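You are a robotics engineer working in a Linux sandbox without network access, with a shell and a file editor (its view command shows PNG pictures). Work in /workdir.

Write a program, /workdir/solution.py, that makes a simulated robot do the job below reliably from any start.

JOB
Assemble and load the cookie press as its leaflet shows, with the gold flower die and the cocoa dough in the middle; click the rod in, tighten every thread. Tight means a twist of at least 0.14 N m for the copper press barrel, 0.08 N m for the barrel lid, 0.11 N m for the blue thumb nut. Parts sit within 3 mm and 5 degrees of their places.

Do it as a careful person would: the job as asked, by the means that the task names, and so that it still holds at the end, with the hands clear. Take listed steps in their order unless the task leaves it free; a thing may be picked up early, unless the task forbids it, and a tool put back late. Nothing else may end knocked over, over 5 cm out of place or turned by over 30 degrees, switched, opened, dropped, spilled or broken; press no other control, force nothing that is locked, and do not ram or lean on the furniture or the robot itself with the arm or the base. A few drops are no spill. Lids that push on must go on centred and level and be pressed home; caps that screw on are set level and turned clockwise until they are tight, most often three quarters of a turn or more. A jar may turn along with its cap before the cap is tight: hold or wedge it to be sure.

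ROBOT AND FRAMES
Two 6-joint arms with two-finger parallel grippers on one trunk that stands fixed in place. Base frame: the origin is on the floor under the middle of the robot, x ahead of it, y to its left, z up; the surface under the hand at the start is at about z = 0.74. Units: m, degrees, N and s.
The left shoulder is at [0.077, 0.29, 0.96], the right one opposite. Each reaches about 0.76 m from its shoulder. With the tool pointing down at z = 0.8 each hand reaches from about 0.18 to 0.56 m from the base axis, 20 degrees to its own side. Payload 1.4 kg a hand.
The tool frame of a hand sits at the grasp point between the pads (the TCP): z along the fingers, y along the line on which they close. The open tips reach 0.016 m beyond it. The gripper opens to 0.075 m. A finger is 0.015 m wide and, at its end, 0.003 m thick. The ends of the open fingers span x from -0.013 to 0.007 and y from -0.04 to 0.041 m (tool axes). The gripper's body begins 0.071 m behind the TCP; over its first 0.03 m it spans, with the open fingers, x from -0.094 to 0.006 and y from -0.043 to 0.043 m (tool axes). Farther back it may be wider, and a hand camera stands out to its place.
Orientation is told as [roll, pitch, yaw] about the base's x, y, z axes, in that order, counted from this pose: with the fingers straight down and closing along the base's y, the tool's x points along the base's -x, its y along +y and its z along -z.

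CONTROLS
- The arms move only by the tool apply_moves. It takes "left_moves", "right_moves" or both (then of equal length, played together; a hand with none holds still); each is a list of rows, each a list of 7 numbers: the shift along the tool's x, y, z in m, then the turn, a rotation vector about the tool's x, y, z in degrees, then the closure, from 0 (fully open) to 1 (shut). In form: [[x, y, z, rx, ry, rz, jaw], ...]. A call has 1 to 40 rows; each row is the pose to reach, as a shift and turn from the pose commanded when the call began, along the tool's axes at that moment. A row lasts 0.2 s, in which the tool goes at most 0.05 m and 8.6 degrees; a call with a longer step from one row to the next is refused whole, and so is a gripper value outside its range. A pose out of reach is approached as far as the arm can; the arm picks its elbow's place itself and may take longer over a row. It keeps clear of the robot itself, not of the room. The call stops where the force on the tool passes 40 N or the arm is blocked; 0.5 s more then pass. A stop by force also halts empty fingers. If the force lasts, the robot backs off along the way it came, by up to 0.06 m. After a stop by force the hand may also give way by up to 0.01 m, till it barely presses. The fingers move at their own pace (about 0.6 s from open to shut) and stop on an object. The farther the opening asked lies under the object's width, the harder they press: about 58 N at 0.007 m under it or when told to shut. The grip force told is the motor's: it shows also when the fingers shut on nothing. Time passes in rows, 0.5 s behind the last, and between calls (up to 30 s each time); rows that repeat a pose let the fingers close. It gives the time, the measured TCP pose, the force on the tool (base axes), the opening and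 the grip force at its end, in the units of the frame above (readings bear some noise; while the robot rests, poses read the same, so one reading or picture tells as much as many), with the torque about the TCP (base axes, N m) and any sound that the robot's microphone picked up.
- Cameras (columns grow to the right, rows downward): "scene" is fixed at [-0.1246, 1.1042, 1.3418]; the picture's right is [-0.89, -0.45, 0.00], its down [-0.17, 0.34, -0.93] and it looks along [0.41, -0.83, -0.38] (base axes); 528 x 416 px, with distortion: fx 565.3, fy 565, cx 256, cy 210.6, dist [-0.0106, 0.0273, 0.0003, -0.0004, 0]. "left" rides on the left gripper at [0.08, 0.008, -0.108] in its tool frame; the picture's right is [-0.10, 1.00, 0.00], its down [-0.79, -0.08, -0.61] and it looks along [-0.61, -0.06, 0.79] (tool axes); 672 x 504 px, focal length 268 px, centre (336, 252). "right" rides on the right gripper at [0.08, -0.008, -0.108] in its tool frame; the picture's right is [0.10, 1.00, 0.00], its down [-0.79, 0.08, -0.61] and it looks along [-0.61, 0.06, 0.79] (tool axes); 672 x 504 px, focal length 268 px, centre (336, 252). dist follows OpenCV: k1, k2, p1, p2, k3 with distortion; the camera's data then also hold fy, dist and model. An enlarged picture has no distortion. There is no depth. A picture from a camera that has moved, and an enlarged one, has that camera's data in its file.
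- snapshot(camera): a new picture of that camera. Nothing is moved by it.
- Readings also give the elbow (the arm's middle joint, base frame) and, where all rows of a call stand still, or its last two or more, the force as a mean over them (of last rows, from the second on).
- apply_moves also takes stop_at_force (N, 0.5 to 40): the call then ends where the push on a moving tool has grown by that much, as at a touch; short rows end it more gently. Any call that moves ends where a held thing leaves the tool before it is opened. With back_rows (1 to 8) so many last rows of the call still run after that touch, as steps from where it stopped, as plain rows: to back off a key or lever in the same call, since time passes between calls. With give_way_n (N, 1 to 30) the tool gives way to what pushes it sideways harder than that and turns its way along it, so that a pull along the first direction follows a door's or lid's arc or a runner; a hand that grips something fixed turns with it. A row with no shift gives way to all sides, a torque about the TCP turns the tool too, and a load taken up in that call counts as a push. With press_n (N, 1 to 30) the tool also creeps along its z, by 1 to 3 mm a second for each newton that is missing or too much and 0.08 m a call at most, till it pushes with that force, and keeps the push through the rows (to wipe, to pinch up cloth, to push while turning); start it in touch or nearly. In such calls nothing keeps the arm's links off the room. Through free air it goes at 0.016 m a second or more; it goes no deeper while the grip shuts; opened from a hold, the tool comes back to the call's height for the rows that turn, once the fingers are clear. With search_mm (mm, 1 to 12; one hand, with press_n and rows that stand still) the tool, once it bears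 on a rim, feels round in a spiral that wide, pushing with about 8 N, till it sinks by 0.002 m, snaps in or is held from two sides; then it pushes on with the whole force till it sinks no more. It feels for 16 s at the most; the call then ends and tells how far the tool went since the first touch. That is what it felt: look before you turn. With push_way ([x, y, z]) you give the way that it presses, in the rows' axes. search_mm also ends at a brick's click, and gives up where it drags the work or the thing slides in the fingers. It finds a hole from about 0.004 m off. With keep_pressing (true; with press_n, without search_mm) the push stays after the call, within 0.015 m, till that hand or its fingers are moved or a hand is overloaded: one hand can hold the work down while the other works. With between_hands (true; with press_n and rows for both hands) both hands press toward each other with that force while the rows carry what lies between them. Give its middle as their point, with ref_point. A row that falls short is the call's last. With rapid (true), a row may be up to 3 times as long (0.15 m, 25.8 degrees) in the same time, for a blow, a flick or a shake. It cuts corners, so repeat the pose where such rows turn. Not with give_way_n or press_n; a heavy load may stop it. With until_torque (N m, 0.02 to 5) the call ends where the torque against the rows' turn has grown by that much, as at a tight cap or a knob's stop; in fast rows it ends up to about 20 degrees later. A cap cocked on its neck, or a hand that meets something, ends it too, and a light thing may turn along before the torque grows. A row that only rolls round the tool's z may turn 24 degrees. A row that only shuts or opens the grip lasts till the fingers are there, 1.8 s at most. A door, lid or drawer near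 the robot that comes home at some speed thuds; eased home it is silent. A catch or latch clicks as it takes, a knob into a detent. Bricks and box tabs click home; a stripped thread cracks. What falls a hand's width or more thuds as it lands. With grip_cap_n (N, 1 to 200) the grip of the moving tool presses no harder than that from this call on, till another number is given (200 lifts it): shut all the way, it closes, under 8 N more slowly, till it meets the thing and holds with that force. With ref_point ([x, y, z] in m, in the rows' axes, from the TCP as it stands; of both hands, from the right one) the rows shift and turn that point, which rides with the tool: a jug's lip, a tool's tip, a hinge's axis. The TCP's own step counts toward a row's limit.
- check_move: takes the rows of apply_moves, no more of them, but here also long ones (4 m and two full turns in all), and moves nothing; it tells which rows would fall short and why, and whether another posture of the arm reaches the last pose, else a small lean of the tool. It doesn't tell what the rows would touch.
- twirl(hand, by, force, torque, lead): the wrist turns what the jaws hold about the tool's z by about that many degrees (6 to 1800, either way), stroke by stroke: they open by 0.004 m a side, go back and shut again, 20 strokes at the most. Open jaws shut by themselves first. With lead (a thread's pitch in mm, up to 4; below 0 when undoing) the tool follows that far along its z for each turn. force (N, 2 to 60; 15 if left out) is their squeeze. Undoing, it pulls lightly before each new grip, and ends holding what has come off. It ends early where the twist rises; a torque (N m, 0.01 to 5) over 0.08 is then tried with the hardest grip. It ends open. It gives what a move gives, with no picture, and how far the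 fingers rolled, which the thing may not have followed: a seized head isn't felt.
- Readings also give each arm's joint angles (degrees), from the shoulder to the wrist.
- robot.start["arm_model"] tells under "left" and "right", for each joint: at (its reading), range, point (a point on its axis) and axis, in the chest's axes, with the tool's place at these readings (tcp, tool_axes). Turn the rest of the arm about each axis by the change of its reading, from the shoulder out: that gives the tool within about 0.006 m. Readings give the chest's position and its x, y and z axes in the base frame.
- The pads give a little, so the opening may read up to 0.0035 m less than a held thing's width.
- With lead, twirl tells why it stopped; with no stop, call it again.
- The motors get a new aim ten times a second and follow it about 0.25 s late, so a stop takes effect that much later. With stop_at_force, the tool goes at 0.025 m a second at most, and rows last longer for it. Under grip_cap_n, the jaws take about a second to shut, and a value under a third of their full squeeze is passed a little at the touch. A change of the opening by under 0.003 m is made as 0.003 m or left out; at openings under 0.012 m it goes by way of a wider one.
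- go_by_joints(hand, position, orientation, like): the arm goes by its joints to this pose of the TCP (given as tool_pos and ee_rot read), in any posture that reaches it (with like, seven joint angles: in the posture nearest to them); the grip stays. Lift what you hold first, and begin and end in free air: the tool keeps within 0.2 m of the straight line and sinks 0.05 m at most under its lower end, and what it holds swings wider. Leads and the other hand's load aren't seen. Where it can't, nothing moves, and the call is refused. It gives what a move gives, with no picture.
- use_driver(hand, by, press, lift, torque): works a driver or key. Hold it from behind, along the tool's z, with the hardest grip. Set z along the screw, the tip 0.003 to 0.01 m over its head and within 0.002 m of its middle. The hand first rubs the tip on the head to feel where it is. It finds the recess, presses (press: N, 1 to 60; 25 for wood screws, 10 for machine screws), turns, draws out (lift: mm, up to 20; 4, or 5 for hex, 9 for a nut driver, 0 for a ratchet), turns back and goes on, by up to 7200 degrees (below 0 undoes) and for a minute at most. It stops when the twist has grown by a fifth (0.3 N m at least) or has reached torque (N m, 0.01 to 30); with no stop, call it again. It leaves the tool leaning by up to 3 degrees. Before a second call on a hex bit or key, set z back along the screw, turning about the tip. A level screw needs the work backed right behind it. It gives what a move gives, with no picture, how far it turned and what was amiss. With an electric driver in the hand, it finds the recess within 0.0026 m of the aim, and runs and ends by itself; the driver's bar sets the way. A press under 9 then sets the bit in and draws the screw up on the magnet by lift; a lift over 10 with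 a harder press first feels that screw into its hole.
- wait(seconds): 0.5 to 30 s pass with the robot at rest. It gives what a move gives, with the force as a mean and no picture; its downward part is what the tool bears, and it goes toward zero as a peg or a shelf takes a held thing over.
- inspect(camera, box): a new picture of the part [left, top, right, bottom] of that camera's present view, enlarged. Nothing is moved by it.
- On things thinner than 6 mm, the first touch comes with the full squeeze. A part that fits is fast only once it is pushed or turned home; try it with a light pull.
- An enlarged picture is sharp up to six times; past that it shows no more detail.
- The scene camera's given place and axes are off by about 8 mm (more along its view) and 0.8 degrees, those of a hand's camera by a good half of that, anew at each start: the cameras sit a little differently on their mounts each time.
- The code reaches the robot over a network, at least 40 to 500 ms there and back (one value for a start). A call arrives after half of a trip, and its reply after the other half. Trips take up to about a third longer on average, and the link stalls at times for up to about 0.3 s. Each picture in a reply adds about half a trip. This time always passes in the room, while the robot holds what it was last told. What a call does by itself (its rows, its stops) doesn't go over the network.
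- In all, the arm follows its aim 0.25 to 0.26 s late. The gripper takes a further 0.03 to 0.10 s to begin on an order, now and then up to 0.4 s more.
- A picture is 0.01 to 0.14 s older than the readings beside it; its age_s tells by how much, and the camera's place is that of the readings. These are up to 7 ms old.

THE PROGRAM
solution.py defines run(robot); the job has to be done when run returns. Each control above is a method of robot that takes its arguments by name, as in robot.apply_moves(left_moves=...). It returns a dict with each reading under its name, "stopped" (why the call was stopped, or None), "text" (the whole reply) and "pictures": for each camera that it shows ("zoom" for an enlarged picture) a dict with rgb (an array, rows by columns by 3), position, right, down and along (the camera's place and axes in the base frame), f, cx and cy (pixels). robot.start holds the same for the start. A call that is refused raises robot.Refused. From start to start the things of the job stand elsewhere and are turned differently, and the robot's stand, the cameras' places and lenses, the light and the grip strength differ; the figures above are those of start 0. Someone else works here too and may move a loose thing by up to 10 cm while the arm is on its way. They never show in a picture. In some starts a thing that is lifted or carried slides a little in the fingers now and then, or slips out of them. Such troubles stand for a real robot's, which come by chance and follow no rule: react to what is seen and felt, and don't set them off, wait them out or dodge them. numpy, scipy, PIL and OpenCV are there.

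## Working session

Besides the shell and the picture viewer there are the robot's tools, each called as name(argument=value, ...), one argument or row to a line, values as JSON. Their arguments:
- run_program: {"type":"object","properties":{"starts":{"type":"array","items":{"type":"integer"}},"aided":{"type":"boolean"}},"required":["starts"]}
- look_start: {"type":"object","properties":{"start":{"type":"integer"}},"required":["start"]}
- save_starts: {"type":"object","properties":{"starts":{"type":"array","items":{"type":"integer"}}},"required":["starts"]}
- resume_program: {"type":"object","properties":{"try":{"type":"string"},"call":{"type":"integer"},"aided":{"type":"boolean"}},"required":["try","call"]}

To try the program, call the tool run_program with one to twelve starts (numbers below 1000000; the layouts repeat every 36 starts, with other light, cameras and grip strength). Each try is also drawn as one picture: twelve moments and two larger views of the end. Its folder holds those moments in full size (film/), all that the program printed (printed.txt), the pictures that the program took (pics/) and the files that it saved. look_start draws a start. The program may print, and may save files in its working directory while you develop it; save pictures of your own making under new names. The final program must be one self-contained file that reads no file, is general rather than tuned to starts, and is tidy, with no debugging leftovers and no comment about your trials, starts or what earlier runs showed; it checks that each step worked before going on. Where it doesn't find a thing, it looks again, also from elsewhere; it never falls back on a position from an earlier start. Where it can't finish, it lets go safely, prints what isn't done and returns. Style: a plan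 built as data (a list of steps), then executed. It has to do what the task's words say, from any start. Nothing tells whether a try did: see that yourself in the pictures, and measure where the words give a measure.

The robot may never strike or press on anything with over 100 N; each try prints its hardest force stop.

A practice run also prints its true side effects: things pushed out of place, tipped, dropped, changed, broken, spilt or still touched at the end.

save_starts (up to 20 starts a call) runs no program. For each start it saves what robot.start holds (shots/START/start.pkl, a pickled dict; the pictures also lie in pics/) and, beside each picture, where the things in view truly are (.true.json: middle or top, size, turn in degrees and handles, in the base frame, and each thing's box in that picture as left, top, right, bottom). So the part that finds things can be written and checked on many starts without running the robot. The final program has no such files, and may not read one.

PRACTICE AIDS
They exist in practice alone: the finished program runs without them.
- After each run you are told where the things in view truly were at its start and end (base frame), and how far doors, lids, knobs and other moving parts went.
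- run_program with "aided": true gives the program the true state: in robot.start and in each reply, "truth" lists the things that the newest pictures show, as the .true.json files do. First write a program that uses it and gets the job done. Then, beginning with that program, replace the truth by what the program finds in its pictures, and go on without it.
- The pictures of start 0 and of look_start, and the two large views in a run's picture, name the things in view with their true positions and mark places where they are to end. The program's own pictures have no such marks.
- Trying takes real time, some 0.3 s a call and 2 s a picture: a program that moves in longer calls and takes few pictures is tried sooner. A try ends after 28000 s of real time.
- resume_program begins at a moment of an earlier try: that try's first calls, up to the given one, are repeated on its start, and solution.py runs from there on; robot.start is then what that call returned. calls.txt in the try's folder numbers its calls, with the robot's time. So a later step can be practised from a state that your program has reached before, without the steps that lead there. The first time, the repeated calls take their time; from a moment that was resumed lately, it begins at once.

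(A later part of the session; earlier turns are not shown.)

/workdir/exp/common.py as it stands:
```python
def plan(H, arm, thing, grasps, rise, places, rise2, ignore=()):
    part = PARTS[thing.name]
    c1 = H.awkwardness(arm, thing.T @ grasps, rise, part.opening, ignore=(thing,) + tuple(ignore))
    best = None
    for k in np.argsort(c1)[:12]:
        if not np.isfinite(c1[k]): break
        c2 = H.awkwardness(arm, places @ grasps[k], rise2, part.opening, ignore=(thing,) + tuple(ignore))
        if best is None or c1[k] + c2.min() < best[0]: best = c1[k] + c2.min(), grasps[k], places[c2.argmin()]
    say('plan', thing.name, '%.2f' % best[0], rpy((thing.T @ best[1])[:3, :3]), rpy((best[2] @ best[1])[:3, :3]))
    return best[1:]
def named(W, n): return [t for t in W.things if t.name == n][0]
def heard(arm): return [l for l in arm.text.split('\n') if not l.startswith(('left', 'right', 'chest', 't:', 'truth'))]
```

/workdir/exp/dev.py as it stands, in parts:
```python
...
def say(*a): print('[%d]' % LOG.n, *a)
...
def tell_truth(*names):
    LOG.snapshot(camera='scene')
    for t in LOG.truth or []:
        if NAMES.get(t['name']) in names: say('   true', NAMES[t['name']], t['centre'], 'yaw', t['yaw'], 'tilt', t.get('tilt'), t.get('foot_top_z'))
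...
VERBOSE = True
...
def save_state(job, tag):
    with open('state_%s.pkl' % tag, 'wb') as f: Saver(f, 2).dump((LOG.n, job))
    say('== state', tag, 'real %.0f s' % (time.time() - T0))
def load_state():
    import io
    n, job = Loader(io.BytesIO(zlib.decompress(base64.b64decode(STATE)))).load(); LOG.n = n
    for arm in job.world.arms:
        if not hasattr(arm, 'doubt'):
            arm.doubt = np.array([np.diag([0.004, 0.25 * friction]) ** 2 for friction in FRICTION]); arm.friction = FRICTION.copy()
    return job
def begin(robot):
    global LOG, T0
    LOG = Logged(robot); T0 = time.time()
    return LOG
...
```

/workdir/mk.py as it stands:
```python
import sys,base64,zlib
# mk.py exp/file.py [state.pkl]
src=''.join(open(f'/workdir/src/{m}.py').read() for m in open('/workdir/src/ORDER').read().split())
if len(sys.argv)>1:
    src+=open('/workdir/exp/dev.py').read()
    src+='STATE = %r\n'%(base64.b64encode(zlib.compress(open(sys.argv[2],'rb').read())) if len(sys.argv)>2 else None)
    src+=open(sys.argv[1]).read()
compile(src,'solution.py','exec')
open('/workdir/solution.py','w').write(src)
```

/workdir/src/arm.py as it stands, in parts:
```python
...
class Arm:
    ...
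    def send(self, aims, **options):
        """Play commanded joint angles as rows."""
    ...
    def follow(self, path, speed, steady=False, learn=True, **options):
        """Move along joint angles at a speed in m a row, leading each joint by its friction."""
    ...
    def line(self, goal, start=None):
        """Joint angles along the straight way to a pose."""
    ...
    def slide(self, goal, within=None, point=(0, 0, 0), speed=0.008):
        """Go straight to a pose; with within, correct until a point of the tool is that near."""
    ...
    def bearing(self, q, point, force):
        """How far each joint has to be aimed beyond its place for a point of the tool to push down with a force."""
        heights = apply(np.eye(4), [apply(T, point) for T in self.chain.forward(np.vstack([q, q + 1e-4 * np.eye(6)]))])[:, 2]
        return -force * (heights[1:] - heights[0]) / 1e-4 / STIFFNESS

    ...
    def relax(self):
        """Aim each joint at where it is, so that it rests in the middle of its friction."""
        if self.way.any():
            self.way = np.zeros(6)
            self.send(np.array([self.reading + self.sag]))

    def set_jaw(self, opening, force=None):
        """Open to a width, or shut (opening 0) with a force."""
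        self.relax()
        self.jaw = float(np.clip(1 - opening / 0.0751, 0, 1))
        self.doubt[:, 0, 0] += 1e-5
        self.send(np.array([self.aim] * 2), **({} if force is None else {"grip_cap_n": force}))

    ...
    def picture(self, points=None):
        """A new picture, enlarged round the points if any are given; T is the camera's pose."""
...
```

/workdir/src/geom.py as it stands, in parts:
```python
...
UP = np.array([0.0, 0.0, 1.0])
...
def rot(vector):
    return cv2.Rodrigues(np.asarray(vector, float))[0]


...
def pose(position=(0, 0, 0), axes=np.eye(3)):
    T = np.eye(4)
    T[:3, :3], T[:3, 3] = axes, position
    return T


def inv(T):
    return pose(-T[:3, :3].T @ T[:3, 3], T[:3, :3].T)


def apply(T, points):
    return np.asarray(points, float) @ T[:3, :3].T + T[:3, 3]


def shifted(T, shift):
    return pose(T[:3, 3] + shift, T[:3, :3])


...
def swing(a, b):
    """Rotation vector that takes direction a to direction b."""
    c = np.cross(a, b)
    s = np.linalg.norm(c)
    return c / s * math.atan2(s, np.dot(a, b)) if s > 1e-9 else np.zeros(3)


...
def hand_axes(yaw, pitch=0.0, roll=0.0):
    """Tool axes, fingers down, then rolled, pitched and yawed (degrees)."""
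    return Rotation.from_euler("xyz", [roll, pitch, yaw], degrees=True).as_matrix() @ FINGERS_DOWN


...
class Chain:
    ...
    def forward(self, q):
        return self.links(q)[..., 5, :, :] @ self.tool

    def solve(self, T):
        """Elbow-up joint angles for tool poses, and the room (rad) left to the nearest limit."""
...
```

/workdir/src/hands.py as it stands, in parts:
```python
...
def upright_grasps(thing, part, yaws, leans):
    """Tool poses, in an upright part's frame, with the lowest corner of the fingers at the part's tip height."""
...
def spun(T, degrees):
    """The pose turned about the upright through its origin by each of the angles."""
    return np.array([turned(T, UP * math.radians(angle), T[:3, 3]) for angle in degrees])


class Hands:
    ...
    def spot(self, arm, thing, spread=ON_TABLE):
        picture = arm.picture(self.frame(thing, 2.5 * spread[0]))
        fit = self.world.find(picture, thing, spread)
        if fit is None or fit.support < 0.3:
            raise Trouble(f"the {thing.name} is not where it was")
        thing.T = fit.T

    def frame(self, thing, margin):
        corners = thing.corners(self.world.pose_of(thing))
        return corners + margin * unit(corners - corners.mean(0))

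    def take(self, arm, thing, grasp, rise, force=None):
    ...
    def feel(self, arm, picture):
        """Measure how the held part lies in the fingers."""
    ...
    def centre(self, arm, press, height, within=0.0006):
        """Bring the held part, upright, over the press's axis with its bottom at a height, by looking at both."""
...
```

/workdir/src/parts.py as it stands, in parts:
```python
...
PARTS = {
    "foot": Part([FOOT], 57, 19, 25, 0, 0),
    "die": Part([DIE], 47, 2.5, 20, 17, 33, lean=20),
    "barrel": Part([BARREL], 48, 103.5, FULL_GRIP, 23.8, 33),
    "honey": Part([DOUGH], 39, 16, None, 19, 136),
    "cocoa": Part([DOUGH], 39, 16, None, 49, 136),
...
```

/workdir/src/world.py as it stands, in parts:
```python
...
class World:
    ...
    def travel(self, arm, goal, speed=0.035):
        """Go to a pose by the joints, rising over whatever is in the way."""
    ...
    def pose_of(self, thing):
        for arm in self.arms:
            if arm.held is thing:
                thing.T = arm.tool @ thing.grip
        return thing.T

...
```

```bash
cd /workdir
cat exp/common.py > exp/m19.py && cat >> exp/m19.py <<'EOF'
def run(robot):
    robot = begin(robot); H = load_state(); W = H.world; arm = W.left; global VERBOSE
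    press = named(W, 'foot'); piston = named(W, 'piston'); rod = named(W, 'rod'); part = PARTS['rod']; Y = range(0, 360, 15)
    G, D = plan(H, arm, rod, upright_grasps(rod, part, Y, (0, 10, 20, 30, 40)), 0.06, spun(shifted(piston.T, 0.012 * UP), Y), 0.03, ignore=())
    H.take(arm, rod, G, 0.06)
    arm.slide(shifted(arm.tool, 0.05 * UP), speed=0.004); H.feel(arm, arm.picture(H.frame(rod, 0.005)))
    W.travel(arm, shifted(D, 0.03 * UP) @ inv(rod.grip)); H.spot(arm, piston)
    H.centre(arm, piston, 0.030, 0.0006); tell_truth('rod', 'piston'); T = W.pose_of(rod); pt = rod.grip[:3, 3]
    say(T[:3, 3] * 1000, piston.T[:3, 3] * 1000, np.degrees(swing(UP, T[:3, 2])))
    at = lambda h: pose(apply(piston.T, [0, 0, h]), rot(swing(T[:3, 2], UP)) @ T[:3, :3]) @ inv(rod.grip)
    for h in np.arange(0.027, 0.006, -0.003):
        arm.follow(arm.line(at(h)), 0.002, learn=False); d = (W.pose_of(rod)[:3, 3] - piston.T[:3, 3]) * 1000
        say('%.0f' % (h * 1000), d, arm.force, heard(arm))
        if d[2] - h * 1000 > 3: break
    arm.set_jaw(0.04); arm.held = rod.grip = None; rod.T = pose(apply(piston.T, [0, 0, 0.013]), rod.T[:3, :3])
    arm.slide(shifted(arm.tool, 0.08 * UP)); arm.set_jaw(0.0751); tell_truth('rod', 'piston')
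    pt = np.array([-0.044, 0, -0.071]); R = hand_axes(-35); top = apply(rod.T, [0, 0, 0.094])
    at = lambda h: pose(top + h * UP - R @ pt, R)
    arm.follow(arm.line(at(0.085)), 0.02); arm.slide(at(0.006), within=0.001, point=pt)
    save_state(H, 'palm')
    for h in np.arange(0.003, -0.02, -0.003):
        arm.follow(arm.line(at(h)), 0.002, learn=False); d = (apply(arm.tool, pt) - top) * 1000
        if d[2] - h * 1000 > 3 or heard(arm): break
    for F in np.arange(4, 27, 1):
        h = apply(arm.tool, pt)[2] - top[2]; q = arm.chain.solve(at(h))[0]; b = arm.bearing(q, pt, F)
        arm.send(np.array([q - arm.offsets + arm.sag + b + 0.5 * arm.friction * np.sign(b)] * 3))
        say('F', F, (apply(arm.tool, pt) - top) * 1000, arm.force, heard(arm))
        if heard(arm): break
    arm.slide(at(0.09)); tell_truth('rod', 'piston')
    save_state(H, 'rod')
EOF
python3 mk.py exp/m19.py runs/035_start0/state_dough.pkl
```

```text
(no output)
```

resume_program(
  try="035_start0",
  call=284,
  aided=true,
)

```text
start 0: the program ran to its end; ended at 580 s after 51 calls; force stops 0; side effects: none; picture: runs/041_start0/film.png
truly, at the start (base frame, m): cookie press foot middle [0.433, 0.132, 0.756], turned 97.0 degrees; flower die middle [0.393, 0.33, 0.763], turned -88.0 degrees; honey dough round middle [0.402, -0.089, 0.759], turned -92.0 degrees; cocoa dough round middle [0.342, -0.051, 0.759], turned -92.0 degrees; honey dough round middle [0.34, -0.122, 0.759], turned -92.0 degrees; press piston middle [0.25, 0.153, 0.753], turned 9.0 degrees; press handle middle [0.322, 0.085, 0.746], turned 58.0 degrees; copper press barrel middle [0.524, 0.199, 0.765], turned -90.0 degrees; piston rod middle [0.506, -0.034, 0.795], turned -83.0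 degrees; barrel lid middle [0.543, 0.08, 0.751], turned -148.0 degrees; blue thumb nut middle [0.255, 0.093, 0.748], turned -69.0 degrees; dough plate middle [0.362, -0.088, 0.746], turned -92.0 degrees; star die middle [0.313, 0.327, 0.763], turned -88.0 degrees; rod holder middle [0.506, -0.034, 0.756], turned -83.0 degrees; die holder middle [0.393, 0.33, 0.75], turned -88.0 degrees; ribbon die middle [0.473, 0.334, 0.763], turned -88.0 degrees
truly, at the end (base frame, m): cookie press foot middle [0.347, 0.194, 0.756], turned 37.0 degrees; cocoa dough round middle [0.347, 0.194, 0.804], turned -66.0 degrees; honey dough round middle [0.348, 0.193, 0.834], turned -45.0 degrees; press piston middle [0.251, 0.153, 0.753], turned 9.0 degrees; press handle middle [0.322, 0.085, 0.746], turned 58.0 degrees; copper press barrel middle [0.347, 0.194, 0.82], turned -165.0 degrees; piston rod middle [0.251, 0.153, 0.798], turned -125.0 degrees; barrel lid middle [0.543, 0.08, 0.751], turned -148.0 degrees; blue thumb nut middle [0.255, 0.093, 0.748], turned -69.0 degrees; star die middle [0.313, 0.327, 0.763], turned -88.0 degrees; die holder middle [0.393, 0.33, 0.75], turned -88.0 degrees; ribbon die middle [0.473, 0.334, 0.763], turned -88.0 degrees; dough plate middle [0.361, -0.088, 0.746], turned -92.0 degrees; rod holder middle [0.504, -0.034, 0.756], turned -83.0 degrees; sugar bee middle [0.495, 0.51, 0.764], turned 0.0 degrees
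[284] plan rod 6.82 [  0. -30. -38.] [  0. -30. -81.]
[286]   find rod sup 0.93 seen 167 shift [-0.89 -6.46  0.64] turn [-0.4   0.32 -0.07]
[292]   find rod sup 0.81 seen 148 shift [ 0.94 -0.95  0.04] turn [-0.26 -0.47 -0.03]
[294]   find piston sup 0.85 seen 422 shift [ 4.59 -4.59  1.98] turn [-0.24  0.43  0.  ]
[295]   find rod sup 0.75 seen 148 shift [ 0.04 -0.3  -0.22] turn [ 0.27  0.09 -0.03]
[295]   find piston sup 0.84 seen 418 shift [-0.02  0.12  0.16] turn [-0.04  0.04  0.  ]
[303]   find rod sup 0.77 seen 152 shift [-0.05  0.17  0.08] turn [-0.01 -0.06 -0.  ]
[303]   find piston sup 0.83 seen 386 shift [ 0.43  0.28 -0.38] turn [-0.04  0.08 -0.  ]
[304]    true piston [0.25, 0.153, 0.753] yaw 9.0 tilt 0 [0.74, 0.766]
[304]    true rod [0.25, 0.154, 0.817] yaw -126.0 tilt 1 [0.77, 0.864]
[304] [255.81 144.86 771.97] [255.15 145.04 741.82] [-0.61  0.02  0.  ]
[305] 27 [-1.25 -0.51 26.16] [0.6 0.8 0.3] []
[306] 24 [-0.68 -0.13 23.79] [-0.3 -1.2  0.4] []
[307] 21 [-0.96 -0.99 20.59] [-0.9  1.1  0.2] []
[308] 18 [-1.29 -0.51 17.21] [ 0.8 -0.1  0.8] []
[309] 15 [-1.54  0.03 12.85] [0.3 1.  0.2] []
[310] 12 [ 1.15 -1.28 13.7 ] [ 1.1 -1.1 -1.2] []
[311] 9 [ 0.79 -1.83 11.52] [-0.2  2.   4.8] []
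[317]    true piston [0.251, 0.153, 0.753] yaw 9.0 tilt 0 [0.74, 0.766]
[317]    true rod [0.251, 0.153, 0.799] yaw -125.0 tilt 0 [0.752, 0.846]
[321] == state palm real 43 s
[326] F 4 [ 2.69 -1.62 -1.26] [ 0.7  -0.98  6.13] []
[327] F 5 [ 1.94 -1.72 -1.31] [ 1.03 -0.87  6.91] []
[328] F 6 [ 0.28 -0.4  -1.25] [ 0.84 -0.28  7.62] []
[329] F 7 [-0.07 -0.64 -1.33] [0.74 0.11 8.41] []
[330] F 8 [ 0.29 -0.47 -1.43] [ 0.54 -0.44  9.11] []
[331] F 9 [-0.04  0.27 -1.39] [-0.35  0.77 10.49] []
[332] F 10 [-0.04  0.27 -1.39] [ 0.58 -0.28 10.37] []
[333] F 11 [-0.88  1.11 -2.37] [ 0.11 -0.87  9.33] ['heard: snap']
[335]    true piston [0.251, 0.153, 0.753] yaw 9.0 tilt 0 [0.74, 0.766]
[335]    true rod [0.251, 0.153, 0.798] yaw -125.0 tilt 0 [0.751, 0.845]
[335] == state rod real 62 s
```

```bash
cd /workdir
cat exp/common.py > exp/m20.py && cat >> exp/m20.py <<'EOF'
def run(robot):
    robot = begin(robot); H = load_state(); W = H.world; arm = W.left
    rod = named(W, 'rod')
    pt = np.array([-0.044, 0, -0.071]); R = hand_axes(-15); top = apply(rod.T, [0, 0, 0.094])
    at = lambda h: pose(top + h * UP - R @ pt, R)
    arm.follow(arm.line(at(0.085)), 0.02); arm.slide(at(0.012), within=0.001, point=pt)
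    for d in np.arange(0.010, 0.04, 0.002):
        arm.slide(at(0.012), within=0.0015, point=pt); arm.relax(); a = arm.aim
        down = arm.chain.solve(shifted(arm.chain.forward(a), -d * UP))[0]
        arm.send(np.array([down, a]))
        say('tap %.0f' % (d * 1000), (apply(arm.tool, pt) - top) * 1000, arm.force, heard(arm))
        if heard(arm): break
    arm.slide(at(0.09)); tell_truth('rod', 'piston')
EOF
python3 mk.py exp/m20.py runs/040_start0/state_rodloose.pkl
```

```text
(no output)
```

resume_program(
  try="040_start0",
  call=349,
  aided=true,
)

```text
start 0: the program ran to its end; ended at 635 s after 39 calls; force stops 0; side effects: none; picture: runs/042_start0/film.png
truly, at the start (base frame, m): cookie press foot middle [0.433, 0.132, 0.756], turned 97.0 degrees; flower die middle [0.393, 0.33, 0.763], turned -88.0 degrees; honey dough round middle [0.402, -0.089, 0.759], turned -92.0 degrees; cocoa dough round middle [0.342, -0.051, 0.759], turned -92.0 degrees; honey dough round middle [0.34, -0.122, 0.759], turned -92.0 degrees; press piston middle [0.25, 0.153, 0.753], turned 9.0 degrees; press handle middle [0.322, 0.085, 0.746], turned 58.0 degrees; copper press barrel middle [0.524, 0.199, 0.765], turned -90.0 degrees; piston rod middle [0.506, -0.034, 0.795], turned -83.0 degrees; barrel lid middle [0.543, 0.08, 0.751], turned -148.0 degrees; blue thumb nut middle [0.255, 0.093, 0.748], turned -69.0 degrees; dough plate middle [0.362, -0.088, 0.746], turned -92.0 degrees; star die middle [0.313, 0.327, 0.763], turned -88.0 degrees; rod holder middle [0.506, -0.034, 0.756], turned -83.0 degrees; die holder middle [0.393, 0.33, 0.75], turned -88.0 degrees; ribbon die middle [0.473, 0.334, 0.763], turned -88.0 degrees
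truly, at the end (base frame, m): cookie press foot middle [0.347, 0.194, 0.756], turned 37.0 degrees; press piston middle [0.347, 0.193, 0.861], turned 62.0 degrees; press handle middle [0.322, 0.085, 0.746], turned 58.0 degrees; copper press barrel middle [0.347, 0.194, 0.82], turned -165.0 degrees; piston rod middle [0.347, 0.193, 0.906], turned -67.0 degrees; barrel lid middle [0.543, 0.08, 0.751], turned -148.0 degrees; blue thumb nut middle [0.255, 0.093, 0.748], turned -69.0 degrees; star die middle [0.313, 0.327, 0.763], turned -88.0 degrees; die holder middle [0.393, 0.33, 0.75], turned -88.0 degrees; ribbon die middle [0.473, 0.334, 0.763], turned -88.0 degrees; dough plate middle [0.361, -0.088, 0.746], turned -92.0 degrees; rod holder middle [0.505, -0.036, 0.756], turned -83.0 degrees; sugar bee middle [0.495, 0.51, 0.764], turned 0.0 degrees; sugar flower middle [0.495, 0.555, 0.762], turned 0.0 degrees
[353] tap 10 [-0.14  0.43 12.35] [-1.1 -0.5  0. ] []
[354] tap 12 [-1.2   0.07 11.61] [-1.1  0.2 -1.8] []
[355] tap 14 [-1.76  0.79  9.91] [-0.3  0.8 -0.2] []
[358] tap 16 [-2.38 -0.22  9.43] [-0.4  0.3 -0.8] []
[361] tap 18 [-2.74  0.16  7.86] [ 0.2  1.1 -1.4] []
[365] tap 20 [-2.19  0.89  8.98] [-0.6  0.2 -0.4] []
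[369] tap 22 [-1.05  2.27  6.9 ] [-0.7 -1.1 -0.9] []
[373] tap 24 [-4.48  2.21  5.87] [-1.  -0.9 -0.8] []
[376] tap 26 [-2.16  0.55  7.65] [-0.7  0.5 -2.1] []
[380] tap 28 [-3.99 -0.69  6.75] [ 0.7  0.6 -0.9] []
[383] tap 30 [-4.24  1.77  4.41] [-0.4  0.2 -1.7] []
[386] tap 32 [-3.42  1.39  4.49] [-0.8  0.1 -2.1] ['heard: snap']
[388]    true piston [0.347, 0.193, 0.861] yaw 62.0 tilt 0 [0.848, 0.874]
[388]    true rod [0.347, 0.193, 0.906] yaw -67.0 tilt 0 [0.859, 0.953]
```

```bash
cd /workdir && ls && wc -l src/*.py exp/*.py && cat mk.py
```

```text
camfit.py
dims.py
dims2.py
dims3.py
dv.py
errm.py
exp
fing.py
fing2.py
lay.py
mk.py
mont.py
pics
runs
shots
solution.py
src
start0
t1.py
t10.py
t11.py
t12.py
t13.py
t14.py
t15.py
t16.py
t17.py
t18.py
t19.py
t2.py
t20.py
t3.py
t4.py
t5.py
t6.py
t7.py
t8.py
t9.py
v
   253 src/arm.py
   258 src/edges.py
   152 src/geom.py
   141 src/hands.py
    24 src/parts.py
    32 src/shapes.py
   166 src/world.py
    12 exp/common.py
    93 exp/dev.py
    16 exp/e2.py
    20 exp/e3.py
    31 exp/e4.py
    14 exp/e5.py
    43 exp/m1.py
    38 exp/m10.py
    32 exp/m11.py
    31 exp/m12.py
    35 exp/m13.py
    39 exp/m14.py
    35 exp/m15.py
    33 exp/m16.py
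    31 exp/m17.py
    34 exp/m18.py
    42 exp/m19.py
    35 exp/m2.py
    25 exp/m20.py
    27 exp/m3.py
    35 exp/m4.py
    23 exp/m5.py
    34 exp/m6.py
    39 exp/m7.py
    24 exp/m8.py
    31 exp/m9.py
  1878 total
import sys,base64,zlib
# mk.py exp/file.py [state.pkl]
src=''.join(open(f'/workdir/src/{m}.py').read() for m in open('/workdir/src/ORDER').read().split())
if len(sys.argv)>1:
    src+=open('/workdir/exp/dev.py').read()
    src+='STATE = %r\n'%(base64.b64encode(zlib.compress(open(sys.argv[2],'rb').read())) if len(sys.argv)>2 else None)
    src+=open(sys.argv[1]).read()
compile(src,'solution.py','exec')
open('/workdir/solution.py','w').write(src)
```

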